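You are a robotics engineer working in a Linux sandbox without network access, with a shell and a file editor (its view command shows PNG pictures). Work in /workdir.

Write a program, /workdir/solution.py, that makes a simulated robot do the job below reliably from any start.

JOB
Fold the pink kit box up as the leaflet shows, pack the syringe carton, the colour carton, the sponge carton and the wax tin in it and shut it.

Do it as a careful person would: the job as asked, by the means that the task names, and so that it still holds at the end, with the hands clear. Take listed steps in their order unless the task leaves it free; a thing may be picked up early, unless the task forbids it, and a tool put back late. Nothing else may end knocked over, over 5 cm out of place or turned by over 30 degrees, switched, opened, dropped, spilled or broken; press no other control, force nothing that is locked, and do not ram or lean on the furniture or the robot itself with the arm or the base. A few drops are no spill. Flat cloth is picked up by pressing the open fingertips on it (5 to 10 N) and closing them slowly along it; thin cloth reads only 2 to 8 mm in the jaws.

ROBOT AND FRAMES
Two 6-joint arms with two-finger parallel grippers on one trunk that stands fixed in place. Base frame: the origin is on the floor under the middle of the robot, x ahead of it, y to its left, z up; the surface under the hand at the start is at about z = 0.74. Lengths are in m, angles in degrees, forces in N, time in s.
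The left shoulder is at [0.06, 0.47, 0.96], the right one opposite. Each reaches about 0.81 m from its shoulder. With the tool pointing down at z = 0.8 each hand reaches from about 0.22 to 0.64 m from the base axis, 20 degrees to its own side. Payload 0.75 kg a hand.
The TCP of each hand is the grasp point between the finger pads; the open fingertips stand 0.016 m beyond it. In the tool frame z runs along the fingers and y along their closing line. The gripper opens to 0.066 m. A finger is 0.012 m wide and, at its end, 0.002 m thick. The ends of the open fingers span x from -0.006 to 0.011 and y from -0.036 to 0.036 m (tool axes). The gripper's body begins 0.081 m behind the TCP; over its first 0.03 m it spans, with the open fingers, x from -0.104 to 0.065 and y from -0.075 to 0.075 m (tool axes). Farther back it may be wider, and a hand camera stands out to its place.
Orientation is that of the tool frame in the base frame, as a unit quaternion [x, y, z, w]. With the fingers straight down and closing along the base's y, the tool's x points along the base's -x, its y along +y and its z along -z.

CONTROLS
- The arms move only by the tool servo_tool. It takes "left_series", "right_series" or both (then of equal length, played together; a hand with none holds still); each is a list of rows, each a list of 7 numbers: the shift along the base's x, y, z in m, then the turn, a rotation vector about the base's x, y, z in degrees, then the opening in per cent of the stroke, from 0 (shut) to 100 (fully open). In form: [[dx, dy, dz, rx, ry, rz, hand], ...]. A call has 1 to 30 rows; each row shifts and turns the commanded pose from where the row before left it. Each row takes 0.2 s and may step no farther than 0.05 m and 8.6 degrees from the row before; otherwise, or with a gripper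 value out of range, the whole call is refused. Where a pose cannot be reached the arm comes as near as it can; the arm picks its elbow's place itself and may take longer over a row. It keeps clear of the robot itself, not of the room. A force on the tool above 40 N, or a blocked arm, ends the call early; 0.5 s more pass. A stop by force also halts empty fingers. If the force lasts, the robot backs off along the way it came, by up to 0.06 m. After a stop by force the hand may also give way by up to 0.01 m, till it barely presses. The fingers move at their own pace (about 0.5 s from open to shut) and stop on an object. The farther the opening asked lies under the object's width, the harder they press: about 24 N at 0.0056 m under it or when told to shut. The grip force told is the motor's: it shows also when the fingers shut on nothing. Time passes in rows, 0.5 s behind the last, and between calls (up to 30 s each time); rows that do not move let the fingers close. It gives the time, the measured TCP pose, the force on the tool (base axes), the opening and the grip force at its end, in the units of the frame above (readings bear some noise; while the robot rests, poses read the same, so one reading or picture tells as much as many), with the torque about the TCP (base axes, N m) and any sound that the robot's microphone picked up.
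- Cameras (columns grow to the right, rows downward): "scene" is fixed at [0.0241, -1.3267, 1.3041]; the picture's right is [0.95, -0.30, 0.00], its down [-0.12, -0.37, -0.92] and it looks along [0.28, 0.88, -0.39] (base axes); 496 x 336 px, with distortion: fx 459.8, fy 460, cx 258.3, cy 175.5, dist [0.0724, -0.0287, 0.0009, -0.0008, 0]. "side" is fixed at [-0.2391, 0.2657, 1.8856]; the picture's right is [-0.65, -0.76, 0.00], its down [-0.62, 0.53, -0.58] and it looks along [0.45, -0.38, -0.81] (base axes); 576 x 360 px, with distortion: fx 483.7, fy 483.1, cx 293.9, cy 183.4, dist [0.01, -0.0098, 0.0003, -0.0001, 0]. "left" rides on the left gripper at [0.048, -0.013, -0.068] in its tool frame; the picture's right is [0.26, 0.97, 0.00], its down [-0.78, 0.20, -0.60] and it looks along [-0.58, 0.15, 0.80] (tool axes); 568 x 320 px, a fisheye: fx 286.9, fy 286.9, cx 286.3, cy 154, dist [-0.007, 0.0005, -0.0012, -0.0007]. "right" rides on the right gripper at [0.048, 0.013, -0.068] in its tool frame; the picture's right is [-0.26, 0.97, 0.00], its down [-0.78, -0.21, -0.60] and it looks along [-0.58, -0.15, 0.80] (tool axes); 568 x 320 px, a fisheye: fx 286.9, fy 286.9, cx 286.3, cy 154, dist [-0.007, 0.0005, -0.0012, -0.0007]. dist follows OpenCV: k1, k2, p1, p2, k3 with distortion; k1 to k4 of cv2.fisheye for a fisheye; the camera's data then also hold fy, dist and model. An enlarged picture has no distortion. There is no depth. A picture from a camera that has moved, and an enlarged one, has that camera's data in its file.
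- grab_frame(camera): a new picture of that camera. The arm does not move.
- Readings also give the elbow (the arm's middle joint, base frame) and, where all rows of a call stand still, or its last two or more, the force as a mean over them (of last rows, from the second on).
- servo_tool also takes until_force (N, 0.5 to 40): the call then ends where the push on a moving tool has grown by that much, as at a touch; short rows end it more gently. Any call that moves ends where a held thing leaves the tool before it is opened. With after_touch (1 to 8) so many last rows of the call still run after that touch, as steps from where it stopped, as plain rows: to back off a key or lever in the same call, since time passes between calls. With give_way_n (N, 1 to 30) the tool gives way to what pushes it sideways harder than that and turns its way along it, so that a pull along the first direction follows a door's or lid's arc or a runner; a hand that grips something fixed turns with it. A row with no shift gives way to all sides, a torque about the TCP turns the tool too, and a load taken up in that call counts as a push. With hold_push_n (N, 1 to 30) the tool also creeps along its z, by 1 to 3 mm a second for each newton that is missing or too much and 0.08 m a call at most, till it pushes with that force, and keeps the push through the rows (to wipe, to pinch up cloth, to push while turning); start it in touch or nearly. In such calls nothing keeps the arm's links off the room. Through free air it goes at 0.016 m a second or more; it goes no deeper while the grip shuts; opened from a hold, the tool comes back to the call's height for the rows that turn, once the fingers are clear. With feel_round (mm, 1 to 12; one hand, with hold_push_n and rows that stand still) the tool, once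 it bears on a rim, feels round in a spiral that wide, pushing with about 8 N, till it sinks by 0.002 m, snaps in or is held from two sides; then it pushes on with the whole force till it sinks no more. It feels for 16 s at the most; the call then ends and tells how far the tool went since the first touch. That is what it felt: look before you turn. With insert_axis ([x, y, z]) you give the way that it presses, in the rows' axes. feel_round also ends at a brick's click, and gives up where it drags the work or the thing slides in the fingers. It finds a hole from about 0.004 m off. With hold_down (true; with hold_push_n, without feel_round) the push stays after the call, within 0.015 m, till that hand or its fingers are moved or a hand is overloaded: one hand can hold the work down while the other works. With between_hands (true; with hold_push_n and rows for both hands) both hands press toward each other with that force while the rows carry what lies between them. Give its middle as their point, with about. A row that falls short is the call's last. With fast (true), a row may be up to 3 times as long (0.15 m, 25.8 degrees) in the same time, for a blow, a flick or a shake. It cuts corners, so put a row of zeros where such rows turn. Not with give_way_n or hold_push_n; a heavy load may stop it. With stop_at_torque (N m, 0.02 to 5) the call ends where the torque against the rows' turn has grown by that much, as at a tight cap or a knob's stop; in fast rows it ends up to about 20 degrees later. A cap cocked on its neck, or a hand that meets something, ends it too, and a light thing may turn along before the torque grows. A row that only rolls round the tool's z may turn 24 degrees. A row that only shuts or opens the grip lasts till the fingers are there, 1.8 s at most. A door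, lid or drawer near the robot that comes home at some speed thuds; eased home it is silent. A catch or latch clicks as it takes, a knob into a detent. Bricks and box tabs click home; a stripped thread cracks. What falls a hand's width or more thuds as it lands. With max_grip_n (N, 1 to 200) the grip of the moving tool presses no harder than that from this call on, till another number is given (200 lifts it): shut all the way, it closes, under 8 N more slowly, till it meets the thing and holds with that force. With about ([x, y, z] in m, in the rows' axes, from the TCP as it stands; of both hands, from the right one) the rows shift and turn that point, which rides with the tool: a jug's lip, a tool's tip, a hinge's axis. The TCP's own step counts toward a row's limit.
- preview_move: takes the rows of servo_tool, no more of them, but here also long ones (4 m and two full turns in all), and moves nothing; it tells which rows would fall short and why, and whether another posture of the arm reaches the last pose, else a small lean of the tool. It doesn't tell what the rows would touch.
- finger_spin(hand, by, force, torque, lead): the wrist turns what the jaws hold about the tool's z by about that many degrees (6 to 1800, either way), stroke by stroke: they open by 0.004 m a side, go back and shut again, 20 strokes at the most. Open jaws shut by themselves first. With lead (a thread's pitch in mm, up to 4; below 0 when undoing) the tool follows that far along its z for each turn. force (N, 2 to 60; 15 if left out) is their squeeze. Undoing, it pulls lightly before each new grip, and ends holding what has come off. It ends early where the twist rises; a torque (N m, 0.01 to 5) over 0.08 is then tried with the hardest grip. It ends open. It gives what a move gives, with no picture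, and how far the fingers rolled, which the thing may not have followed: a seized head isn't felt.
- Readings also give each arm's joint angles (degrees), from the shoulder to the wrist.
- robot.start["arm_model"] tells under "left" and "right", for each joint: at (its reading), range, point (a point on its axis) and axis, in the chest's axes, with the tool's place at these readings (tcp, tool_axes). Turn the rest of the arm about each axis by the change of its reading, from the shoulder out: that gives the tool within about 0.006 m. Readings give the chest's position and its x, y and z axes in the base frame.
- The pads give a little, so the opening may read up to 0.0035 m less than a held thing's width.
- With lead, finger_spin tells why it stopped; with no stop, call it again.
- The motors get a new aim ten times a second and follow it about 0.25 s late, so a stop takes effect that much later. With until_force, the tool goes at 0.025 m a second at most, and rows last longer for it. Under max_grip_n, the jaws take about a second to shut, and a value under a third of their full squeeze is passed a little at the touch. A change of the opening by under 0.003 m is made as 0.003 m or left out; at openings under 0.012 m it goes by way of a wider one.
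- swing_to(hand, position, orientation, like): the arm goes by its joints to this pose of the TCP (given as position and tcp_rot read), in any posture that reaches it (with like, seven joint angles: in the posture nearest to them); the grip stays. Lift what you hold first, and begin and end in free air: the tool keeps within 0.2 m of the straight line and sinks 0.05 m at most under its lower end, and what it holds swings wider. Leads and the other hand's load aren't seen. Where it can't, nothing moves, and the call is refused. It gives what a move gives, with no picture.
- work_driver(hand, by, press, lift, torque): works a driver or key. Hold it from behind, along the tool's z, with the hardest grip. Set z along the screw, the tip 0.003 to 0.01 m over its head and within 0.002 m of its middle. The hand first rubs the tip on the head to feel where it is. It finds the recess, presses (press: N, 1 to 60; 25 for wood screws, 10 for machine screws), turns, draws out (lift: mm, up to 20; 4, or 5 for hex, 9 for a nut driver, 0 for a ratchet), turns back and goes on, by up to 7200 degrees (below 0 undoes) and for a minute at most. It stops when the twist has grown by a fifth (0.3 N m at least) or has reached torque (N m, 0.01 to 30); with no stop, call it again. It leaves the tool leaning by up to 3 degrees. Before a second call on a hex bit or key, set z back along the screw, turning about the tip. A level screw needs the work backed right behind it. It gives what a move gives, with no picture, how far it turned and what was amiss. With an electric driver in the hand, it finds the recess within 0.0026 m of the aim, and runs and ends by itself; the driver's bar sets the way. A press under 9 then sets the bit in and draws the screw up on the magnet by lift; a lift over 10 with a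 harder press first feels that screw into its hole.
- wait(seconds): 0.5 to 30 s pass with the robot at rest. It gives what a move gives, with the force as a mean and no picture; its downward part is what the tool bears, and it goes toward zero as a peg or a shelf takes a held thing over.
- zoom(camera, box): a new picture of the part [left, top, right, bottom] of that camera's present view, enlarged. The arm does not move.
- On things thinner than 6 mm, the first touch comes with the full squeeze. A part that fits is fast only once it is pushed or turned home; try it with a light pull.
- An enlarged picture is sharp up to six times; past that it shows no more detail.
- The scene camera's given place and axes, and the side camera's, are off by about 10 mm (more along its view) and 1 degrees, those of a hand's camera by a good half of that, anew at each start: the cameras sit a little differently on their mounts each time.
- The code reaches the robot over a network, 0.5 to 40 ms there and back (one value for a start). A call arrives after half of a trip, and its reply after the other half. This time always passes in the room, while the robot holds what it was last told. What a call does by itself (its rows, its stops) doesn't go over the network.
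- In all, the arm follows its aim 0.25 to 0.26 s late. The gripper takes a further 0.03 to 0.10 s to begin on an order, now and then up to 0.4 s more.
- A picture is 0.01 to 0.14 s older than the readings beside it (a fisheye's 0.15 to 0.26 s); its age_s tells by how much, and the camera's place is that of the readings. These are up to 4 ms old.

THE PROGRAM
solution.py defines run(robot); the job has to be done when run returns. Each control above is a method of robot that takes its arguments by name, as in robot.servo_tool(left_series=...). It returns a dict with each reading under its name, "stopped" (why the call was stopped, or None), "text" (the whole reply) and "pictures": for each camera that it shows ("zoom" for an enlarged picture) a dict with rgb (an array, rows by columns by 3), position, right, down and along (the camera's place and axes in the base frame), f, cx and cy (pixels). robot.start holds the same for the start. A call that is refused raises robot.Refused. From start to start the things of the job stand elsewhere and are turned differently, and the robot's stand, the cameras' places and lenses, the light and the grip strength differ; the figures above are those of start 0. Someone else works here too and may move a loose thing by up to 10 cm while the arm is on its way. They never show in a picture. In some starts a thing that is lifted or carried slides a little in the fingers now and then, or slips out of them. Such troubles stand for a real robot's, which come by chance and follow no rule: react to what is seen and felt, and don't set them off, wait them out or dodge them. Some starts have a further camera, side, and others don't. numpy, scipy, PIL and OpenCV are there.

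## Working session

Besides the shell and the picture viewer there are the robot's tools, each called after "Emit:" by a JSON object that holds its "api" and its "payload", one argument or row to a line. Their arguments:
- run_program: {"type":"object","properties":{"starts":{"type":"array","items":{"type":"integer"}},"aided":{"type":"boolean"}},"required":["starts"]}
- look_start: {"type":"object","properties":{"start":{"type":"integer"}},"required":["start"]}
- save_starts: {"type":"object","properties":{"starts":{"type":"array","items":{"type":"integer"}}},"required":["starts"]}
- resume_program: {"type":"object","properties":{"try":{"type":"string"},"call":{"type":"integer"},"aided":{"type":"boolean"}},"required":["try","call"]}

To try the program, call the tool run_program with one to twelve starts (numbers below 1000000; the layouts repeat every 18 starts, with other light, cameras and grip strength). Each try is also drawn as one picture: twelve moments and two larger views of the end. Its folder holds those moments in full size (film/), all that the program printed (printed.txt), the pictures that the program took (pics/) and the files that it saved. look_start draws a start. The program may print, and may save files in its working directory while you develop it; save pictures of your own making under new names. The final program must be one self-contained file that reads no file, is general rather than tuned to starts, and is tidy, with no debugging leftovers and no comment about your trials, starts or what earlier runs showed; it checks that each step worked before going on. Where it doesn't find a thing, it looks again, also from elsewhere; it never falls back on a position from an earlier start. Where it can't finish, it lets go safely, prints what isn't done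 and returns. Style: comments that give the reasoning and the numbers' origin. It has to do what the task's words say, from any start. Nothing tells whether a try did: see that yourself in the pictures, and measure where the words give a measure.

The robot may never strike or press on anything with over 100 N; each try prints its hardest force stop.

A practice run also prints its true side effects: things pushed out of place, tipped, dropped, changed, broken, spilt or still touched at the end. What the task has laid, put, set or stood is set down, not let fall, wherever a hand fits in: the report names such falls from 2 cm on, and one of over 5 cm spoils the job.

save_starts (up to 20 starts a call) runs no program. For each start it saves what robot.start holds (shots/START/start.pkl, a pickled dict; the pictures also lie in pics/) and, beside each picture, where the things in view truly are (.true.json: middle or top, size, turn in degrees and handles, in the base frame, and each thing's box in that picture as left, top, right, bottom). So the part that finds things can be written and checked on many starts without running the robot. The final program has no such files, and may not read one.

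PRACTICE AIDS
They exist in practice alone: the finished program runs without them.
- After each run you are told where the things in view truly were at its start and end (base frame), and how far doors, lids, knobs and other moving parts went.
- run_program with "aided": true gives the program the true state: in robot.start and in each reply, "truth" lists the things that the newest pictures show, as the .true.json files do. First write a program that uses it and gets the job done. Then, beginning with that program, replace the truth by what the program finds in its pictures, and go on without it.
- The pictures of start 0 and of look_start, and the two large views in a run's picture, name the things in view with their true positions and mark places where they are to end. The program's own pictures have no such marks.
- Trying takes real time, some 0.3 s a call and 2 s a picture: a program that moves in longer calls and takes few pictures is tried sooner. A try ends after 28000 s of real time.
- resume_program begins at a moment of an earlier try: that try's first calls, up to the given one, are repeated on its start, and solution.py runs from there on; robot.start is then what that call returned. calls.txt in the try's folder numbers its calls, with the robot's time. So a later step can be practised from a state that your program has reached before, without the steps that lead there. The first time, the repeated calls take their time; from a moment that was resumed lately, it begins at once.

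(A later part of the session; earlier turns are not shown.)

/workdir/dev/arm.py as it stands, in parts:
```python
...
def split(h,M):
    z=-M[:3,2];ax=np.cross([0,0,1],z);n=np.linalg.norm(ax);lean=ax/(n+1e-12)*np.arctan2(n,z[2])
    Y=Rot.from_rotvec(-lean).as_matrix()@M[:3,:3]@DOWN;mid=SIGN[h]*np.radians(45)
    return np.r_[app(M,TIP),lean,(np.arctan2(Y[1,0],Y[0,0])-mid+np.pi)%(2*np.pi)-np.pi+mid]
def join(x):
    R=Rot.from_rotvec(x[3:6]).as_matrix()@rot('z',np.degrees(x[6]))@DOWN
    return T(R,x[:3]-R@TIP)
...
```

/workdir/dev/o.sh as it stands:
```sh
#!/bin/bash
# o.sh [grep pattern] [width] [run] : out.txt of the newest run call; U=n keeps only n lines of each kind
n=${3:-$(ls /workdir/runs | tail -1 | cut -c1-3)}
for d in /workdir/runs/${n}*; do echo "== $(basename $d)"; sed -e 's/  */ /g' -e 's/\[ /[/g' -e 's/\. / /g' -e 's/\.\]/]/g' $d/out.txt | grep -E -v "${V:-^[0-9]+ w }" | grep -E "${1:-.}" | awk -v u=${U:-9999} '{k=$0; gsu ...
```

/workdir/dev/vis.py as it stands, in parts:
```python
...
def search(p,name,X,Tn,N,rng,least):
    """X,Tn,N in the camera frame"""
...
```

Emit:
{"api": "run_program", "payload": {
  "starts": [18,25,30,31,29,28],
  "aided": true
}}

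```text
start 18: the program ran to its end; ended at 2656 s after 1082 calls; force stops 0; side effects: none; picture: runs/077_start18/film.png
truly, at the start (base frame, m): pink kit box middle [0.414, -0.265, 0.741], turned 159.0 degrees; syringe carton middle [0.275, 0.139, 0.749], turned 4.0 degrees; pink kit box inside top [0.413, -0.266, 0.743], turned 159.0 degrees; colour carton middle [0.263, -0.035, 0.749], turned 113.0 degrees; sponge carton middle [0.529, -0.023, 0.749], turned -40.0 degrees; wax tin middle [0.409, -0.023, 0.749], turned 118.0 degrees; pink kit box back wall middle [0.378, -0.359, 0.741], turned to -0.0 degrees (shut 90.0, open 0.0); pink kit box right side middle [0.306, -0.224, 0.741], turned to 0.0 degrees (shut 90.0, open 0.0); pink kit box right back ear middle [0.271, -0.317, 0.741], turned to 0.0 degrees (shut 90.0, open 0.0); pink kit box front wall middle [0.45, -0.171, 0.741], turned to -0.0 degrees (shut 90.0, open 0.0); pink kit box left side middle [0.521, -0.306, 0.741], turned to 0.0 degrees (shut 90.0, open 0.0); pink kit box right front ear middle [0.343, -0.128, 0.741], turned to -0.0 degrees (shut 90.0, open 0.0); pink kit box wall top middle [0.459, -0.146, 0.741], turned to -0.0 degrees (shut 90.0, open 0.0); pink kit box left back ear middle [0.486, -0.399, 0.741], turned to 0.0 degrees (shut 90.0, open 0.0); pink kit box lid middle [0.344, -0.447, 0.741], turned to 0.0 degrees (shut 90.0, open 0.0); pink kit box inner wall middle [0.469, -0.121, 0.741], turned to 0.0 degrees (shut 90.0, open 0.0)
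truly, at the end (base frame, m): pink kit box middle [0.352, 0.035, 0.741], turned -176.0 degrees; syringe carton middle [0.355, -0.013, 0.752], turned 4.0 degrees; pink kit box inside top [0.352, 0.033, 0.743], turned -176.0 degrees; colour carton middle [0.351, 0.054, 0.752], turned -86.0 degrees; sponge carton middle [0.403, 0.053, 0.752], turned -87.0 degrees; wax tin middle [0.301, 0.044, 0.752], turned -28.0 degrees; pink kit box wall top middle [0.347, 0.108, 0.789], turned to 90.2 degrees (shut 90.0, open 0.0); pink kit box front wall middle [0.347, 0.112, 0.765], turned to 89.4 degrees (shut 90.0, open 0.0); pink kit box right front ear middle [0.285, 0.104, 0.765], turned to 89.6 degrees (shut 90.0, open 0.0); pink kit box lid flap middle [0.348, 0.1, 0.771], turned to 87.5 degrees (shut 90.0, open 0.0); pink kit box inner wall middle [0.347, 0.105, 0.765], turned to 89.0 degrees (shut 90.0, open 0.0); pink kit box left front ear middle [0.409, 0.112, 0.765], turned to 89.6 degrees (shut 90.0, open 0.0); pink kit box lid middle [0.352, 0.028, 0.789], turned to 91.9 degrees (shut 90.0, open 0.0); pink kit box right lid wing middle [0.267, 0.025, 0.772], turned to 94.1 degrees (shut 90.0, open 0.0); pink kit box right side middle [0.261, 0.029, 0.765], turned to 90.6 degrees (shut 90.0, open 0.0); pink kit box left lid wing middle [0.438, 0.037, 0.772], turned to 93.4 degrees (shut 90.0, open 0.0)
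truly, parts that move: pink kit box back wall turns from 90 (shut) to 0 (open) degrees: -0 at the start, -0.9 to 90.6 on the way, 87.2 at the end; pink kit box right side turns from 90 (shut) to 0 (open) degrees: 0 at the start, 0 to 145.9 on the way, 90.6 at the end; pink kit box right back ear turns from 90 (shut) to 0 (open) degrees: 0 at the start, -23.1 to 153.6 on the way, 89.4 at the end; pink kit box front wall turns from 90 (shut) to 0 (open) degrees: -0 at the start, -0.1 to 91.5 on the way, 89.4 at the end; pink kit box left side turns from 90 (shut) to 0 (open) degrees: 0 at the start, 0 to 148 on the way, 90.7 at the end; pink kit box right front ear turns from 90 (shut) to 0 (open) degrees: -0 at the start, -22.7 to 146.4 on the way, 89.6 at the end; pink kit box wall top turns from 90 (shut) to 0 (open) degrees: -0 at the start, -0 to 92.3 on the way, 90.2 at the end; pink kit box left back ear turns from 90 (shut) to 0 (open) degrees: 0 at the start, -27.8 to 155.2 on the way, 89.4 at the end

start 25: the program ran to its end; ended at 2623 s after 1041 calls; force stops 0; side effects: none; picture: runs/077_start25/film.png
truly, at the start (base frame, m): pink kit box middle [0.453, -0.033, 0.741], turned 180.0 degrees; syringe carton middle [0.672, 0.168, 0.749], turned -37.0 degrees; pink kit box inside top [0.453, -0.035, 0.743], turned 180.0 degrees; colour carton middle [0.555, 0.218, 0.749], turned 170.0 degrees; sponge carton middle [0.391, 0.209, 0.749], turned -117.0 degrees; wax tin middle [0.622, 0.294, 0.749], turned -87.0 degrees; pink kit box right back ear middle [0.337, -0.132, 0.741], turned to 0.0 degrees (shut 90.0, open 0.0); pink kit box right side middle [0.337, -0.032, 0.741], turned to 0.0 degrees (shut 90.0, open 0.0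); pink kit box back wall middle [0.452, -0.133, 0.741], turned to -0.0 degrees (shut 90.0, open 0.0); pink kit box right lid wing middle [0.346, -0.231, 0.741], turned to 0.0 degrees (shut 90.0, open 0.0); pink kit box right front ear middle [0.338, 0.07, 0.741], turned to -0.0 degrees (shut 90.0, open 0.0); pink kit box lid middle [0.451, -0.228, 0.741], turned to 0.0 degrees (shut 90.0, open 0.0); pink kit box front wall middle [0.453, 0.067, 0.741], turned to -0.0 degrees (shut 90.0, open 0.0); pink kit box wall top middle [0.453, 0.094, 0.741], turned to -0.0 degrees (shut 90.0, open 0.0); pink kit box left back ear middle [0.567, -0.133, 0.741], turned to 0.0 degrees (shut 90.0, open 0.0); pink kit box left side middle [0.568, -0.034, 0.741], turned to 0.0 degrees (shut 90.0, open 0.0)
truly, at the end (base frame, m): pink kit box middle [0.381, 0.056, 0.741], turned -179.0 degrees; syringe carton middle [0.384, 0.005, 0.752], turned 1.0 degrees; pink kit box inside top [0.381, 0.054, 0.743], turned -179.0 degrees; colour carton middle [0.381, 0.075, 0.752], turned -89.0 degrees; sponge carton middle [0.432, 0.065, 0.752], turned -89.0 degrees; wax tin middle [0.33, 0.065, 0.752], turned 154.0 degrees; pink kit box wall top middle [0.379, 0.129, 0.789], turned to 87.5 degrees (shut 90.0, open 0.0); pink kit box right front ear middle [0.317, 0.128, 0.765], turned to 89.6 degrees (shut 90.0, open 0.0); pink kit box front wall middle [0.379, 0.133, 0.765], turned to 89.4 degrees (shut 90.0, open 0.0); pink kit box inner wall middle [0.379, 0.125, 0.766], turned to 91.7 degrees (shut 90.0, open 0.0); pink kit box lid flap middle [0.38, 0.121, 0.77], turned to 87.0 degrees (shut 90.0, open 0.0); pink kit box left front ear middle [0.441, 0.13, 0.765], turned to 89.6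 degrees (shut 90.0, open 0.0); pink kit box right lid wing middle [0.296, 0.05, 0.771], turned to 95.7 degrees (shut 90.0, open 0.0); pink kit box right side middle [0.29, 0.054, 0.765], turned to 90.7 degrees (shut 90.0, open 0.0); pink kit box lid middle [0.381, 0.049, 0.789], turned to 92.6 degrees (shut 90.0, open 0.0); pink kit box left lid wing middle [0.466, 0.053, 0.771], turned to 94.9 degrees (shut 90.0, open 0.0)
truly, parts that move: pink kit box right back ear turns from 90 (shut) to 0 (open) degrees: 0 at the start, -26.6 to 153.3 on the way, 89.4 at the end; pink kit box right side turns from 90 (shut) to 0 (open) degrees: 0 at the start, 0 to 147.1 on the way, 90.7 at the end; pink kit box back wall turns from 90 (shut) to 0 (open) degrees: -0 at the start, -1 to 90.6 on the way, 87.3 at the end; pink kit box right lid wing turns from 90 (shut) to 0 (open) degrees: 0 at the start, 0 to 160.4 on the way, 95.7 at the end; pink kit box right front ear turns from 90 (shut) to 0 (open) degrees: -0 at the start, -26.1 to 150.3 on the way, 89.6 at the end; pink kit box lid turns from 90 (shut) to 0 (open) degrees: 0 at the start, -0.8 to 92.6 on the way, 92.6 at the end; pink kit box front wall turns from 90 (shut) to 0 (open) degrees: -0 at the start, -0.1 to 91 on the way, 89.4 at the end; pink kit box wall top turns from 90 (shut) to 0 (open) degrees: -0 at the start, -0 to 89.3 on the way, 87.5 at the end

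start 30: the program ran to its end; ended at 2920 s after 1208 calls; force stops 0; side effects: colour carton was let fall 3 cm into its place; picture: runs/077_start30/film.png
truly, at the start (base frame, m): pink kit box middle [0.264, -0.184, 0.741], turned -170.0 degrees; syringe carton middle [0.368, 0.061, 0.749], turned 7.0 degrees; pink kit box inside top [0.264, -0.185, 0.743], turned -170.0 degrees; colour carton middle [0.359, 0.231, 0.749], turned 80.0 degrees; sponge carton middle [0.495, 0.06, 0.749], turned 150.0 degrees; wax tin middle [0.243, 0.14, 0.749], turned -43.0 degrees; pink kit box inner wall middle [0.238, -0.032, 0.741], turned to 0.0 degrees (shut 90.0, open 0.0); pink kit box left front ear middle [0.36, -0.063, 0.741], turned to -0.0 degrees (shut 90.0, open 0.0); pink kit box wall top middle [0.242, -0.058, 0.741], turned to -0.0 degrees (shut 90.0, open 0.0); pink kit box left side middle [0.377, -0.164, 0.741], turned to 0.0 degrees (shut 90.0, open 0.0); pink kit box front wall middle [0.247, -0.085, 0.741], turned to -0.0 degrees (shut 90.0, open 0.0); pink kit box back wall middle [0.28, -0.282, 0.741], turned to -0.0 degrees (shut 90.0, open 0.0); pink kit box left back ear middle [0.394, -0.262, 0.741], turned to 0.0 degrees (shut 90.0, open 0.0); pink kit box right side middle [0.15, -0.203, 0.741], turned to 0.0 degrees (shut 90.0, open 0.0); pink kit box right back ear middle [0.167, -0.301, 0.741], turned to 0.0 degrees (shut 90.0, open 0.0); pink kit box lid middle [0.296, -0.376, 0.741], turned to 0.0 degrees (shut 90.0, open 0.0)
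truly, at the end (base frame, m): pink kit box middle [0.379, 0.04, 0.741], turned -175.0 degrees; syringe carton middle [0.386, -0.011, 0.752], turned 4.0 degrees; pink kit box inside top [0.379, 0.038, 0.743], turned -175.0 degrees; colour carton middle [0.373, 0.077, 0.775], turned -77.0 degrees; sponge carton middle [0.577, 0.242, 0.749], turned 60.0 degrees; wax tin middle [0.25, 0.244, 0.749], turned -179.0 degrees; pink kit box lid flap middle [0.401, -0.235, 0.758], turned to 61.5 degrees (shut 90.0, open 0.0); pink kit box wall top middle [0.373, 0.113, 0.789], turned to 90.5 degrees (shut 90.0, open 0.0); pink kit box right lid wing middle [0.31, -0.165, 0.759], turned to 95.8 degrees (shut 90.0, open 0.0); pink kit box front wall middle [0.372, 0.116, 0.765], turned to 89.4 degrees (shut 90.0, open 0.0); pink kit box inner wall middle [0.373, 0.109, 0.765], turned to 88.6 degrees (shut 90.0, open 0.0); pink kit box left front ear middle [0.435, 0.118, 0.765], turned to 89.6 degrees (shut 90.0, open 0.0); pink kit box lid middle [0.395, -0.155, 0.741], turned to -0.0 degrees (shut 90.0, open 0.0); box leaflet middle [0.625, -0.325, 0.873], turned -95.0 degrees; pink kit box right side middle [0.287, 0.032, 0.765], turned to 89.4 degrees (shut 90.0, open 0.0); pink kit box left lid wing middle [0.479, -0.151, 0.759], turned to 97.1 degrees (shut 90.0, open 0.0)
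truly, parts that move: pink kit box inner wall turns from 90 (shut) to 0 (open) degrees: 0 at the start, -0.1 to 126.4 on the way, 88.6 at the end; pink kit box left front ear turns from 90 (shut) to 0 (open) degrees: -0 at the start, -12.6 to 146.8 on the way, 89.6 at the end; pink kit box wall top turns from 90 (shut) to 0 (open) degrees: -0 at the start, -0 to 92.2 on the way, 90.5 at the end; pink kit box left side turns from 90 (shut) to 0 (open) degrees: 0 at the start, 0 to 140.5 on the way, 89.4 at the end; pink kit box front wall turns from 90 (shut) to 0 (open) degrees: -0 at the start, -0.1 to 92.3 on the way, 89.4 at the end; pink kit box back wall turns from 90 (shut) to 0 (open) degrees: -0 at the start, -0.7 to 0.9 on the way, -0 at the end; pink kit box left back ear turns from 90 (shut) to 0 (open) degrees: 0 at the start, -12.5 to 154.8 on the way, 92.1 at the end; pink kit box right side turns from 90 (shut) to 0 (open) degrees: 0 at the start, 0 to 145.6 on the way, 89.4 at the end
pack: the colour carton could not be put out of the way
pack: the colour carton could not be put out of the way
pack: the colour carton could not be put out of the way
pack: the colour carton could not be put out of the way

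start 31: the program ran to its end; ended at 2750 s after 1107 calls; force stops 0; side effects: none; picture: runs/077_start31/film.png
truly, at the start (base frame, m): pink kit box middle [0.32, -0.265, 0.741], turned 175.0 degrees; syringe carton middle [0.494, -0.053, 0.749], turned -146.0 degrees; pink kit box inside top [0.32, -0.267, 0.743], turned 175.0 degrees; colour carton middle [0.322, -0.03, 0.749], turned -94.0 degrees; sponge carton middle [0.246, 0.02, 0.749], turned -150.0 degrees; wax tin middle [0.384, 0.056, 0.749], turned 152.0 degrees; pink kit box back wall middle [0.312, -0.365, 0.741], turned to -0.0 degrees (shut 90.0, open 0.0); pink kit box left side middle [0.435, -0.275, 0.741], turned to 0.0 degrees (shut 90.0, open 0.0); pink kit box left back ear middle [0.427, -0.374, 0.741], turned to 0.0 degrees (shut 90.0, open 0.0); pink kit box inner wall middle [0.333, -0.112, 0.741], turned to 0.0 degrees (shut 90.0, open 0.0); pink kit box wall top middle [0.331, -0.138, 0.741], turned to -0.0 degrees (shut 90.0, open 0.0); pink kit box front wall middle [0.329, -0.165, 0.741], turned to -0.0 degrees (shut 90.0, open 0.0); pink kit box left front ear middle [0.444, -0.173, 0.741], turned to -0.0 degrees (shut 90.0, open 0.0); pink kit box lid middle [0.304, -0.46, 0.741], turned to 0.0 degrees (shut 90.0, open 0.0); pink kit box right side middle [0.206, -0.256, 0.741], turned to 0.0 degrees (shut 90.0, open 0.0); pink kit box right front ear middle [0.214, -0.154, 0.741], turned to -0.0 degrees (shut 90.0, open 0.0)
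truly, at the end (base frame, m): pink kit box middle [0.361, 0.045, 0.741], turned -172.0 degrees; syringe carton middle [0.37, -0.004, 0.752], turned -172.0 degrees; pink kit box inside top [0.361, 0.043, 0.743], turned -172.0 degrees; colour carton middle [0.356, 0.064, 0.752], turned 98.0 degrees; sponge carton middle [0.408, 0.06, 0.752], turned -83.0 degrees; wax tin middle [0.308, 0.05, 0.752], turned 98.0 degrees; pink kit box wall top middle [0.351, 0.118, 0.789], turned to 88.5 degrees (shut 90.0, open 0.0); pink kit box front wall middle [0.35, 0.121, 0.765], turned to 89.4 degrees (shut 90.0, open 0.0); pink kit box lid flap middle [0.352, 0.11, 0.772], turned to 87.7 degrees (shut 90.0, open 0.0); pink kit box inner wall middle [0.351, 0.114, 0.766], turned to 90.7 degrees (shut 90.0, open 0.0); pink kit box left front ear middle [0.412, 0.126, 0.765], turned to 89.6 degrees (shut 90.0, open 0.0); pink kit box lid middle [0.362, 0.038, 0.79], turned to 91.7 degrees (shut 90.0, open 0.0); pink kit box right lid wing middle [0.276, 0.03, 0.772], turned to 94.0 degrees (shut 90.0, open 0.0); pink kit box right side middle [0.27, 0.033, 0.765], turned to 89.9 degrees (shut 90.0, open 0.0); pink kit box left lid wing middle [0.445, 0.053, 0.772], turned to 96.3 degrees (shut 90.0, open 0.0); pink kit box left side middle [0.451, 0.058, 0.765], turned to 90.0 degrees (shut 90.0, open 0.0)
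truly, parts that move: pink kit box back wall turns from 90 (shut) to 0 (open) degrees: -0 at the start, -0.9 to 90.5 on the way, 87.3 at the end; pink kit box left side turns from 90 (shut) to 0 (open) degrees: 0 at the start, 0 to 147.5 on the way, 90 at the end; pink kit box left back ear turns from 90 (shut) to 0 (open) degrees: 0 at the start, -28 to 155.8 on the way, 89.4 at the end; pink kit box inner wall turns from 90 (shut) to 0 (open) degrees: 0 at the start, 0 to 136.3 on the way, 90.7 at the end; pink kit box wall top turns from 90 (shut) to 0 (open) degrees: -0 at the start, -0 to 90.4 on the way, 88.5 at the end; pink kit box front wall turns from 90 (shut) to 0 (open) degrees: -0 at the start, -0.1 to 92.3 on the way, 89.4 at the end; pink kit box left front ear turns from 90 (shut) to 0 (open) degrees: -0 at the start, -27.8 to 147.7 on the way, 89.6 at the end; pink kit box lid turns from 90 (shut) to 0 (open) degrees: 0 at the start, -0.8 to 91.7 on the way, 91.7 at the end

start 29: the program ran to its end; ended at 4899 s after 1974 calls; force stops 1, the hardest at 40 N; side effects: none; picture: runs/077_start29/film.png
truly, at the start (base frame, m): pink kit box middle [0.423, -0.326, 0.741], turned -170.0 degrees; syringe carton middle [0.595, -0.037, 0.749], turned 103.0 degrees; pink kit box inside top [0.423, -0.328, 0.743], turned -170.0 degrees; colour carton middle [0.301, 0.006, 0.749], turned 42.0 degrees; sponge carton middle [0.461, 0.106, 0.749], turned -52.0 degrees; wax tin middle [0.418, -0.091, 0.749], turned -168.0 degrees; pink kit box inner wall middle [0.396, -0.175, 0.741], turned to 0.0 degrees (shut 90.0, open 0.0); pink kit box wall top middle [0.401, -0.201, 0.741], turned to -0.0 degrees (shut 90.0, open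 0.0); pink kit box right front ear middle [0.292, -0.245, 0.741], turned to -0.0 degrees (shut 90.0, open 0.0); pink kit box back wall middle [0.44, -0.425, 0.741], turned to -0.0 degrees (shut 90.0, open 0.0); pink kit box front wall middle [0.405, -0.227, 0.741], turned to -0.0 degrees (shut 90.0, open 0.0); pink kit box right back ear middle [0.327, -0.444, 0.741], turned to 0.0 degrees (shut 90.0, open 0.0); pink kit box right side middle [0.309, -0.346, 0.741], turned to 0.0 degrees (shut 90.0, open 0.0); pink kit box lid middle [0.457, -0.518, 0.741], turned to 0.0 degrees (shut 90.0, open 0.0); pink kit box right lid wing middle [0.354, -0.54, 0.741], turned to 0.0 degrees (shut 90.0, open 0.0); pink kit box left back ear middle [0.553, -0.404, 0.741], turned to 0.0 degrees (shut 90.0, open 0.0)
truly, at the end (base frame, m): pink kit box middle [0.391, -0.022, 0.742], turned 180.0 degrees; syringe carton middle [0.632, 0.257, 0.749], turned 177.0 degrees; pink kit box inside top [0.391, -0.024, 0.743], turned 180.0 degrees; colour carton middle [0.289, 0.219, 0.749], turned 0.0 degrees; sponge carton middle [0.488, 0.236, 0.749], turned -155.0 degrees; wax tin middle [0.585, 0.159, 0.749], turned -137.0 degrees; pink kit box lid flap middle [0.389, -0.308, 0.742], turned to 0.2 degrees (shut 90.0, open 0.0); pink kit box right lid wing middle [0.285, -0.22, 0.742], turned to 0.4 degrees (shut 90.0, open 0.0); pink kit box lid middle [0.39, -0.217, 0.741], turned to 0.1 degrees (shut 90.0, open 0.0); pink kit box left lid wing middle [0.476, -0.221, 0.759], turned to 93.5 degrees (shut 90.0, open 0.0); pink kit box wall top middle [0.392, 0.051, 0.789], turned to 87.3 degrees (shut 90.0, open 0.0); pink kit box right front ear middle [0.33, 0.052, 0.765], turned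 to 89.6 degrees (shut 90.0, open 0.0); pink kit box right back ear middle [0.326, -0.095, 0.765], turned to 90.6 degrees (shut 90.0, open 0.0); pink kit box front wall middle [0.392, 0.055, 0.765], turned to 89.4 degrees (shut 90.0, open 0.0); pink kit box back wall middle [0.391, -0.122, 0.742], turned to -0.1 degrees (shut 90.0, open 0.0); pink kit box inner wall middle [0.392, 0.048, 0.766], turned to 91.8 degrees (shut 90.0, open 0.0)
truly, parts that move: pink kit box inner wall turns from 90 (shut) to 0 (open) degrees: 0 at the start, 0 to 136.6 on the way, 91.8 at the end; pink kit box wall top turns from 90 (shut) to 0 (open) degrees: -0 at the start, -0.1 to 89.9 on the way, 87.3 at the end; pink kit box right front ear turns from 90 (shut) to 0 (open) degrees: -0 at the start, -25.1 to 149.6 on the way, 89.6 at the end; pink kit box back wall turns from 90 (shut) to 0 (open) degrees: -0 at the start, -0.9 to 0.6 on the way, -0.1 at the end; pink kit box front wall turns from 90 (shut) to 0 (open) degrees: -0 at the start, -0.1 to 91.9 on the way, 89.4 at the end; pink kit box right back ear turns from 90 (shut) to 0 (open) degrees: 0 at the start, -25.4 to 152.4 on the way, 90.6 at the end; pink kit box right side turns from 90 (shut) to 0 (open) degrees: 0 at the start, 0 to 146.6 on the way, 89.9 at the end; pink kit box lid turns from 90 (shut) to 0 (open) degrees: 0 at the start, -0.1 to 0.3 on the way, 0.1 at the end
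clear the table: the syringe carton could not be put out of the way
clear the table: the syringe carton could not be put out of the way
clear the table: the syringe carton could not be put out of the way
fold wings: the near wing stays at 10 degrees
fold wings: the near wing stays at 11 degrees
fold wings: the near wing stays at 12 degrees
fold wings: the near wing stays at 12 degrees

start 28: the program ran to its end; ended at 3668 s after 1470 calls; force stops 0; side effects: none; picture: runs/077_start28/film.png
truly, at the start (base frame, m): pink kit box middle [0.48, -0.154, 0.741], turned -169.0 degrees; syringe carton middle [0.641, 0.11, 0.749], turned -83.0 degrees; pink kit box inside top [0.481, -0.156, 0.743], turned -169.0 degrees; colour carton middle [0.576, 0.259, 0.749], turned -137.0 degrees; sponge carton middle [0.545, 0.142, 0.749], turned -162.0 degrees; wax tin middle [0.449, 0.133, 0.749], turned 1.0 degrees; pink kit box right side middle [0.367, -0.176, 0.741], turned to 0.0 degrees (shut 90.0, open 0.0); pink kit box right front ear middle [0.348, -0.076, 0.741], turned to -0.0 degrees (shut 90.0, open 0.0); pink kit box right back ear middle [0.386, -0.274, 0.741], turned to 0.0 degrees (shut 90.0, open 0.0); pink kit box front wall middle [0.461, -0.056, 0.741], turned to -0.0 degrees (shut 90.0, open 0.0); pink kit box wall top middle [0.456, -0.03, 0.741], turned to -0.0 degrees (shut 90.0, open 0.0); pink kit box inner wall middle [0.451, -0.004, 0.741], turned to 0.0 degrees (shut 90.0, open 0.0); pink kit box back wall middle [0.499, -0.253, 0.741], turned to -0.0 degrees (shut 90.0, open 0.0); pink kit box right lid wing middle [0.415, -0.369, 0.741], turned to 0.0 degrees (shut 90.0, open 0.0); pink kit box left side middle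 [0.593, -0.133, 0.741], turned to 0.0 degrees (shut 90.0, open 0.0); pink kit box left front ear middle [0.574, -0.032, 0.741], turned to -0.0 degrees (shut 90.0, open 0.0)
truly, at the end (base frame, m): pink kit box middle [0.427, 0.091, 0.741], turned -180.0 degrees; syringe carton middle [0.428, 0.041, 0.752], turned -179.0 degrees; pink kit box inside top [0.427, 0.09, 0.743], turned -180.0 degrees; colour carton middle [0.426, 0.113, 0.752], turned 90.0 degrees; sponge carton middle [0.474, 0.104, 0.752], turned -91.0 degrees; wax tin middle [0.378, 0.104, 0.752], turned -119.0 degrees; pink kit box wall top middle [0.426, 0.165, 0.789], turned to 87.5 degrees (shut 90.0, open 0.0); pink kit box front wall middle [0.426, 0.168, 0.765], turned to 89.4 degrees (shut 90.0, open 0.0); pink kit box lid flap middle [0.427, 0.157, 0.769], turned to 86.9 degrees (shut 90.0, open 0.0); pink kit box inner wall middle [0.426, 0.161, 0.766], turned to 91.6 degrees (shut 90.0, open 0.0); pink kit box right side middle [0.336, 0.091, 0.765], turned to 90.6 degrees (shut 90.0, open 0.0); pink kit box right lid wing middle [0.342, 0.087, 0.771], turned to 95.2 degrees (shut 90.0, open 0.0); pink kit box left front ear middle [0.489, 0.165, 0.765], turned to 89.6 degrees (shut 90.0, open 0.0); pink kit box lid middle [0.427, 0.084, 0.788], turned to 92.7 degrees (shut 90.0, open 0.0); pink kit box left lid wing middle [0.512, 0.088, 0.771], turned to 95.9 degrees (shut 90.0, open 0.0); pink kit box right back ear middle [0.362, 0.017, 0.765], turned to 89.4 degrees (shut 90.0, open 0.0)
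truly, parts that move: pink kit box right side turns from 90 (shut) to 0 (open) degrees: 0 at the start, 0 to 148.1 on the way, 90.6 at the end; pink kit box right front ear turns from 90 (shut) to 0 (open) degrees: -0 at the start, -27.8 to 145.1 on the way, 89.6 at the end; pink kit box right back ear turns from 90 (shut) to 0 (open) degrees: 0 at the start, -27.9 to 155.2 on the way, 89.4 at the end; pink kit box front wall turns from 90 (shut) to 0 (open) degrees: -0 at the start, -0.1 to 91.4 on the way, 89.4 at the end; pink kit box wall top turns from 90 (shut) to 0 (open) degrees: -0 at the start, -0.5 to 89.4 on the way, 87.5 at the end; pink kit box inner wall turns from 90 (shut) to 0 (open) degrees: 0 at the start, 0 to 138.4 on the way, 91.6 at the end; pink kit box back wall turns from 90 (shut) to 0 (open) degrees: -0 at the start, -0.9 to 90.6 on the way, 87.3 at the end; pink kit box right lid wing turns from 90 (shut) to 0 (open) degrees: 0 at the start, 0 to 159.4 on the way, 95.2 at the end
pack: the syringe carton was not found
pack: the syringe carton was not found
pack: the syringe carton was not found
```

```bash
cd /workdir/dev; U=2 ./o.sh 'TROUBLE|EXC|FINAL|END|LOST|False' 200
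```

```text
== 077_start18
1081 END t=2652 cpu=82
1082 FINAL fw=89 wt=90 iw=89 bw=87 lid=92 flap=88 fs=91 ffe=90 fbe=92 fw=94 ns=91 nfe=90 nbe=89 nw=94
== 077_start25
1040 END t=2619 cpu=79
1041 FINAL fw=89 wt=88 iw=92 bw=87 lid=93 flap=87 fs=91 ffe=90 fbe=93 fw=95 ns=91 nfe=90 nbe=89 nw=96
== 077_start28
1178 TROUBLE Trouble('the syringe carton was not found') find<inspect_box<pack<attempt
1285 TROUBLE Trouble('the syringe carton was not found') find<inspect_box<pack<attempt
1469 END t=3665 cpu=140
1470 FINAL fw=89 wt=88 iw=92 bw=87 lid=93 flap=87 fs=90 ffe=90 fbe=91 fw=96 ns=91 nfe=90 nbe=89 nw=95
== 077_start29
143 TROUBLE Trouble('the syringe carton could not be put out of the way') stow<make_way<clear_the_table<attempt
149 TROUBLE Trouble('the syringe carton could not be put out of the way') stow<make_way<clear_the_table<attempt
1067 TROUBLE Trouble('the near wing stays at 10 degrees') raise_panel<fold_wings<attempt
1369 TROUBLE Trouble('the near wing stays at 11 degrees') raise_panel<fold_wings<attempt
1974 EXC Traceback (most recent call last):
== 077_start30
980 pick col l False at [367 278 1] err [6.3 -5.4 0.6] lean 0 w 58.4 G 0.0
1025 haul LOST
1031 pick col l False at [377 72 100] err [3.7 -5.3 -2.8] lean 0 w 65.9 G 0.1
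1069 TROUBLE Trouble('the colour carton could not be put out of the way') stow<make_way<ensure<pack<attempt
1115 TROUBLE Trouble('the colour carton could not be put out of the way') stow<make_way<ensure<pack<attempt
1169 pick col l False at [377 72 100] err [4.1 -5.5 -3 ] lean 0 w 65.9 G 0.0
1175 pick col l False at [376 71 100] err [3.1 -5.6 -3 ] lean 0 w 65.9 G 0.2
1208 EXC Traceback (most recent call last):
== 077_start31
1106 END t=2746 cpu=85
1107 FINAL fw=89 wt=88 iw=91 bw=87 lid=92 flap=88 fs=90 ffe=90 fbe=93 fw=96 ns=90 nfe=90 nbe=89 nw=94
```

```bash
cd /workdir/dev; d=/workdir/runs/077_start29; sed -e 's/  */ /g' $d/out.txt | awk '$1>=95 && $1<=160' | cut -c1-170; echo ....; sed -e 's/  */ /g' $d/out.txt | awk '$1>=690 && $1<=900' | cut -c1-150 | grep -v ' w l'| head -90
```

```text
100 pick spo l True at [458 104 127] err [-3.2 -2.1 -0.9] lean 0 w 38.9 G 7.6
113 bring [488 216 0]
126 pick wax l True at [415 -93 89] err [-2.9 -2.3 0. ] lean 30 w 47.3 G 5.9
139 bring [584 156 120]
143 TROUBLE Trouble('the syringe carton could not be put out of the way') stow<make_way<clear_the_table<attempt
146 see r ok 267/0.88 [ 418 -328 10] err [-5. -1.2 0.1]
147 best_place [390 -20 0] room 19
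149 TROUBLE Trouble('the syringe carton could not be put out of the way') stow<make_way<clear_the_table<attempt
152 see r ok 267/0.87 [ 418 -328 10] err [-5. -1.6 0.2]
153 best_place [390 -20 0] room 19
155 TROUBLE Trouble('the syringe carton could not be put out of the way') stow<make_way<clear_the_table<attempt
158 see r ok 266/0.88 [ 418 -328 10] err [-5.3 -1.3 0.1]
159 best_place [390 -20 0] room 19
....
690 w r tip [ 65 -207 4] miss [1 2 0] F [-5 -2 15] w 49.4 G 0 draw_arc
691 w r tip [ 65 -207 4] miss [1 2 1] F [-3 -3 12] w 45.9 G 0 draw_arc
696 draw_arc fw 7 to 68
698 see r ok 155/0.89 [388 -22 -1] err [-4.8 -1.2 -0.2] fw=31(16)?11
700 see r ok 185/0.88 [387 -23 -1] err [-6.1 -1.9 0.4] fw=29(16)?10
703 see r ok 185/0.81 [388 -22 -1] err [-4.8 -1.6 -0.3] fw=24(16)?7
705 see r ok 151/0.84 [387 -22 -1] err [-5.6 -1.5 -0.2] fw=23(16)?7
707 see r ok 84/0.77 [388 -22 -1] err [-5. -1.3 -0.2] fw=22(16)?6
708 w r tip [ 95 -206 10] miss [3 1 1] F [-2 0 1] w 65.9 G 0 draw_arc
711 w r tip [ 59 -207 3] miss [2 2 1] F [ 2 1 22] w 65.9 G 0 press
712 w r tip [ 59 -207 3] miss [3 2 1] F [ 4 2 16] w 65.6 G 0 press
713 w r tip [ 62 -208 3] miss [-1 3 0] F [ 0 -1 19] w 54.8 G 2 draw_arc
714 w r tip [ 66 -206 4] miss [-4 1 0] F [ 1 0 10] w 44.3 G 0 draw_arc
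715 w r tip [ 66 -206 4] miss [-4 1 0] F [ 0 -1 15] w 39.7 G 0 draw_arc
720 draw_arc fw 22 to 91
722 see r ok 150/0.88 [385 -22 -2] err [-4.6 -1.7 0.1] fw=44(32)?10
724 see r ok 192/0.87 [385 -21 -2] err [-5.2 -1.6 0.3] fw=39(32)?8
727 see r ok 188/0.81 [385 -22 -2] err [-4.7 -2.6 0.1] fw=35(32)?5
730 see r ok 104/0.75 [385 -22 -2] err [-4.8 -1.9 0.2] fw=34(32)?4
731 w r tip [ 95 -204 15] miss [-2 -1 -5] F [1 1 1] w 65.9 G 0 draw_arc
734 w r tip [ 55 -207 3] miss [2 2 0] F [ 2 0 22] w 65.9 G 0 press
735 w r tip [ 54 -207 3] miss [2 2 0] F [ 4 2 16] w 65.6 G 0 press
736 w r tip [ 54 -207 3] miss [3 2 0] F [-3 -2 19] w 47.5 G 3 draw_arc
737 w r tip [ 55 -206 4] miss [1 1 0] F [-4 -3 16] w 40.8 G 1 draw_arc
738 w r tip [ 58 -207 4] miss [0 1 0] F [ 2 0 10] w 33.5 G 1 draw_arc
743 draw_arc fw 34 to 108
745 see r ok 150/0.88 [374 -15 -7] err [-4.5 -2.4 -0.1] fw=58(58)?4
747 see r ok 127/0.81 [374 -14 -7] err [-4.8 -2. -0.2]
748 w r tip [ 85 -206 16] miss [ 0 1 -1] F [-1 0 1] w 65.9 G 0 draw_arc
751 w r tip [ 46 -206 3] miss [3 1 0] F [ 1 1 19] w 65.3 G 0 press
752 w r tip [ 46 -206 3] miss [3 1 0] F [ 3 1 12] w 65.1 G 0 press
753 w r tip [ 47 -206 4] miss [ 2 1 -1] F [-3 -2 15] w 51.3 G 1 draw_arc
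754 w r tip [ 52 -207 4] miss [-3 2 -1] F [ 3 2 15] w 15.9 G 0 draw_arc
759 draw_arc fw 58 to 161
761 see r ok 132/0.87 [368 -12 -11] err [-4.2 -2.3 0.3] fw=94(94)
761 best_place [390 -20 0] room 27
764 see l FAIL 17/0.42 [368 -12 -11] err [-4.2 -2.3 0.3]
779 carry [391, -23, 0]
782 see r ok 61/0.70 [388 -22 0] err [-4.6 -0.8 -0.1]
784 w r tip [ -66 -207 3] miss [1 2 0] F [ 2 -1 30] w 65.3 G 0 press
785 w r tip [ -67 -207 3] miss [1 2 0] F [ 3 1 20] w 65.1 G 0 press
786 w r tip [ -67 -207 3] miss [1 2 0] F [-1 0 17] w 65.6 G 0 draw_arc
787 w r tip [ -67 -207 3] miss [1 2 0] F [-2 -1 19] w 59.1 G 9 draw_arc
788 w r tip [ -70 -207 4] miss [-6 2 5] F [ 2 -1 21] w 30.5 G 0 draw_arc
793 draw_arc nw 0 to 45
795 see r ok 266/0.88 [386 -24 0] err [-5.2 -2.5 -0.4] nw=13(0)?9
797 see r ok 217/0.84 [386 -23 0] err [-5. -2.3 -0.4] nw=13(0)?9
800 see r ok 127/0.86 [386 -23 0] err [-5.2 -2.3 -0.3] nw=10(0)?8
802 see r ok 284/0.83 [386 -23 0] err [-5.1 -2.4 -0.4] nw=7(0)?6
804 see r ok 61/0.65 [386 -23 0] err [-5.5 -2.3 -0.2] nw=7(0)?6
805 w r tip [-103 -206 10] miss [1 1 0] F [0 0 1] w 65.6 G 0 draw_arc
809 w r tip [ -65 -207 3] miss [0 2 0] F [-4 -1 25] w 65.1 G 0 press
810 w r tip [ -65 -207 3] miss [0 2 0] F [-1 4 14] w 65.3 G 0 press
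811 w r tip [ -67 -207 4] miss [0 2 0] F [ 0 -2 19] w 53.7 G 0 draw_arc
812 w r tip [ -67 -207 4] miss [1 2 0] F [-2 -2 16] w 49.7 G 0 draw_arc
813 w r tip [ -68 -207 5] miss [1 2 0] F [-1 0 6] w 46.2 G 0 draw_arc
818 draw_arc nw 7 to 67
820 see r ok 268/0.88 [384 -23 0] err [-5.5 -2.2 0.5] nw=13(0)?7
822 see r ok 216/0.82 [385 -24 -1] err [-4.9 -2.6 0.4] nw=13(0)?6
825 see r ok 125/0.86 [384 -24 0] err [-5.5 -2.9 0.6] nw=10(0)?6
828 see r ok 71/0.72 [384 -23 0] err [-6. -2.3 0.7] nw=10(0)?5
829 w r tip [-102 -205 13] miss [ 1 0 -3] F [1 0 0] w 65.9 G 0 draw_arc
832 w r tip [ -64 -206 3] miss [0 1 0] F [-2 0 22] w 65.6 G 0 press
833 w r tip [ -64 -206 3] miss [0 1 0] F [-1 3 15] w 65.9 G 0 press
834 w r tip [ -66 -206 4] miss [-1 1 0] F [ 1 -1 19] w 51.6 G 0 draw_arc
835 w r tip [ -66 -206 4] miss [0 0 0] F [ 0 -1 13] w 47.8 G 0 draw_arc
836 w r tip [ -66 -206 4] miss [0 1 0] F [-2 -1 6] w 44.3 G 0 draw_arc
841 draw_arc nw 10 to 71
843 see r ok 276/0.90 [383 -24 -1] err [-4.9 -1.9 0.3] nw=12(0)?6
845 see r ok 66/0.68 [383 -24 -1] err [-5.2 -1.7 0.4] nw=11(0)?6
846 w r tip [-102 -205 11] miss [1 0 0] F [1 1 0] w 65.9 G 0 draw_arc
851 w r tip [ -64 -207 3] miss [0 2 0] F [-3 -2 27] w 65.3 G 0 press
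852 w r tip [ -64 -207 3] miss [0 2 0] F [ 0 3 15] w 65.9 G 0 press
853 w r tip [ -66 -207 4] miss [-1 3 0] F [ 1 -1 18] w 52.1 G 0 draw_arc
854 w r tip [ -66 -208 4] miss [1 3 0] F [-1 -2 14] w 48.1 G 0 draw_arc
855 w r tip [ -67 -207 5] miss [1 2 0] F [-2 -2 7] w 44.3 G 0 draw_arc
860 draw_arc nw 11 to 73
862 see r ok 273/0.90 [381 -24 -1] err [-5.1 -2.3 0.1] nw=10(0)?5
864 see r ok 66/0.68 [381 -24 -1] err [-5.3 -2. 0.2] nw=10(0)?5
865 w r tip [-102 -206 11] miss [ 1 1 -1] F [1 0 0] w 65.9 G 0 draw_arc
869 w r tip [ -65 -206 3] miss [1 1 0] F [-2 -2 23] w 65.6 G 0 press
870 w r tip [ -65 -206 3] miss [1 1 0] F [ 2 2 13] w 65.9 G 0 press
871 w r tip [ -67 -206 4] miss [1 1 0] F [ 0 0 19] w 52.4 G 0 draw_arc
872 w r tip [ -67 -206 4] miss [1 1 0] F [ 0 -2 14] w 48.3 G 0 draw_arc
873 w r tip [ -68 -206 5] miss [2 1 0] F [-1 -1 6] w 44.8 G 0 draw_arc
878 draw_arc nw 10 to 71
880 see r ok 275/0.90 [379 -25 -1] err [-4.6 -2.1 -0.1] nw=12(0)?6
882 see r ok 68/0.70 [379 -25 -1] err [-4.7 -2.2 0. ] nw=11(0)?6
883 w r tip [-103 -205 9] miss [2 0 1] F [0 0 1] w 65.9 G 0 draw_arc
888 w r tip [ -64 -206 3] miss [0 1 0] F [-4 -3 27] w 65.6 G 0 press
```

View /workdir/runs/077_start29/film.png

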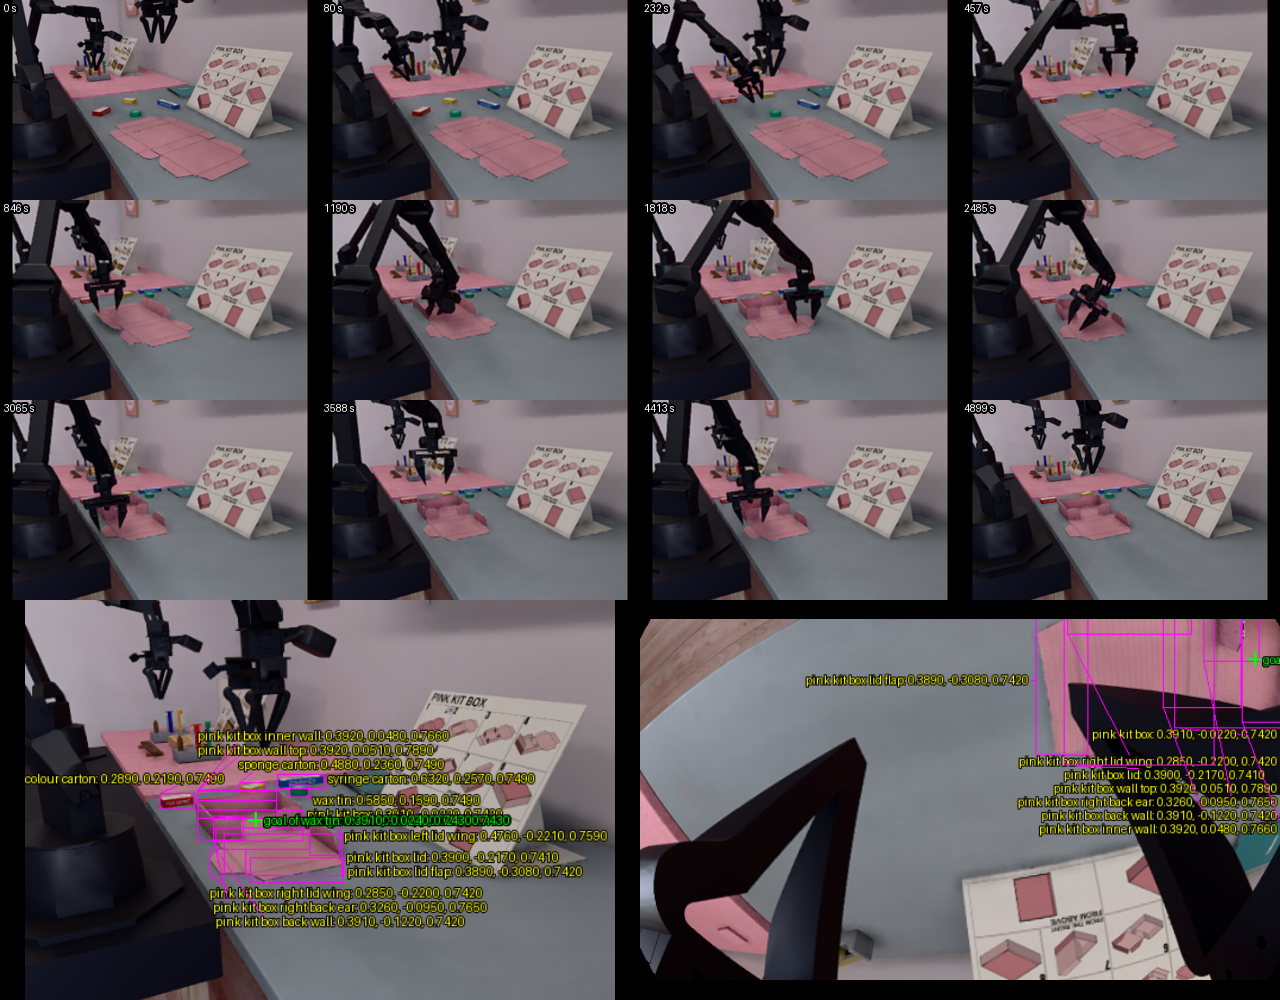

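```bash
cd /workdir/dev; cat > t_a.py <<'E'
import glob,re,sys
for p in sorted(glob.glob('/workdir/runs/07[5-9]*/out.txt')+glob.glob('/workdir/runs/0[89]*/out.txt')):
    L=[re.sub(' +',' ',l).replace('[ ','[') for l in open(p)];out=[]
    for i,l in enumerate(L):
        m=re.search(r'draw_arc (\w+) (-?\d+) to (\d+)',l)
        if m and int(m[2])<int(sys.argv[1]) and m[1]!='iw':
            w=[x for x in L[max(0,i-16):i] if x.rstrip().endswith('draw_arc') and ' w ' in x]
            k=max(j for j in range(i) if L[j].rstrip().endswith('press'));w=[x for x in L[k:i] if x.rstrip().endswith('draw_arc') and ' w ' in x]
            ws=[re.search(r'w ([\d.]+) G (\d+)',x).groups() for x in w]
            t=[re.search(m[1]+r'=(-?\d+)\((-?\d+)\)',x) for x in L[i+1:i+6]];t=[x for x in t if x]
            out.append('%s%s:%d/%s>%s'%(m[1],m[2],len(ws),','.join('%.0f/%s'%(float(a),b) for a,b in ws[-2:]),t[-1][2] if t else '?'))
    print(p.split('/')[-2][2:],' '.join(out[:12]))
E
python3 t_a.py 4
```

```text
5_start1 fs-0:4/62/10,28/0>0 fs-1:3/61/10,30/0>6 ns0:3/59/10,42/0>12 fw0:3/62/10,30/0>0 fw2:4/63/10,30/0>0 fw2:4/63/9,29/0>0 fw2:4/63/10,29/0>0 fw2:4/62/10,29/0>0 fw3:4/63/9,30/0>0 fw2:3/62/9,32/0>0 fw2:4/62/10,29/0>0 fw3:3/62/10,55/6>20
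5_start14 fs-0:3/62/13,30/0>3 fs3:3/53/0,49/0>12 ns-0:3/58/12,29/0>7
5_start2 fs0:3/58/9,52/7>14 ns-0:3/59/10,56/10>17
5_start3 fs-0:4/62/10,31/0>12 ns-0:3/59/10,56/10>18 fw0:4/63/11,31/0>6 nw1:3/59/11,54/9>23 flap0:3/59/11,54/10>21
5_start5 fs-0:3/62/10,54/8>15 ns-0:3/59/10,56/10>17
5_start8 fs-0:3/63/11,56/8>13 ns-0:3/59/10,56/10>17 fw-0:4/63/10,30/0>19 nw1:3/59/10,30/0>6 flap1:3/59/10,54/9>20
6_start0 
6_start10 fs-0:4/61/12,32/0>9 ns-0:7/59/12,56/10>18 fw-0:3/63/13,31/0>13 nw1:7/59/12,52/9>19 flap0:3/60/13,47/8>16
6_start11 fs-0:4/61/10,36/0>10 ns-0:3/58/10,55/8>17 fw0:3/62/10,54/6>20 nw1:3/60/10,54/10>23 flap0:3/60/10,55/9>23
6_start12 
6_start13 fs-0:4/60/9,31/0>0 fs0:3/62/10,30/0>2 fs2:3/51/0,51/0>3 ns-0:4/59/10,54/8>15 fw0:3/60/10,30/0>0 fw3:3/61/10,31/0>4 nw0:3/59/9,30/0>2 flap1:3/60/10,55/10>22
6_start16 fs-0:4/62/11,30/0>5 ns0:3/60/10,54/8>15 fw0:3/61/10,29/0>2 nw0:3/60/11,52/9>19 flap1:3/57/10,48/9>18
6_start6 fs0:4/61/12,30/0>12 ns-1:3/60/12,55/10>15 fw0:3/62/12,34/0>15 nw0:3/60/12,54/10>22 flap0:3/59/12,50/9>17
6_start7 fs-0:3/63/11,29/0>10 ns-0:7/59/11,55/9>15 fw0:3/60/12,30/0>9 nw0:7/58/11,53/9>22 flap0:3/60/11,50/10>18
7_start18 fs-0:4/62/11,30/0>0 fs-0:3/60/11,53/6>12 ns-0:3/60/11,56/9>15 fw-0:3/62/11,53/7>19 nw1:3/59/10,52/9>22 flap1:3/59/10,54/11>23
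7_start25 fs-0:3/61/11,32/0>13 ns-0:7/61/10,58/11>20 fw0:3/61/10,31/0>17 nw1:7/59/10,54/10>23 flap1:3/59/10,54/10>21
7_start28 fs0:4/63/12,30/0>14 ns-0:7/58/11,55/11>18 fw-0:3/63/12,31/0>18 nw1:7/59/12,54/10>23 flap1:3/59/12,51/10>18
7_start29 fs-0:3/61/10,54/7>11 ns0:3/59/10,56/8>16 fw1:3/62/10,30/0>4 nw0:3/59/9,30/0>0 nw3:3/59/10,30/0>0 nw3:3/59/10,31/0>0
7_start30 fs-0:4/62/10,36/0>9 ns-0:4/59/10,53/8>14 fw-0:4/62/10,29/0>3 nw0:4/59/11,53/9>19 flap1:3/58/11,52/9>20
7_start31 fs-0:3/62/10,36/0>6 ns-1:3/60/10,31/0>7 fw-0:4/62/10,29/0>5 nw0:3/59/10,52/0>16 flap1:3/60/10,55/9>23
```

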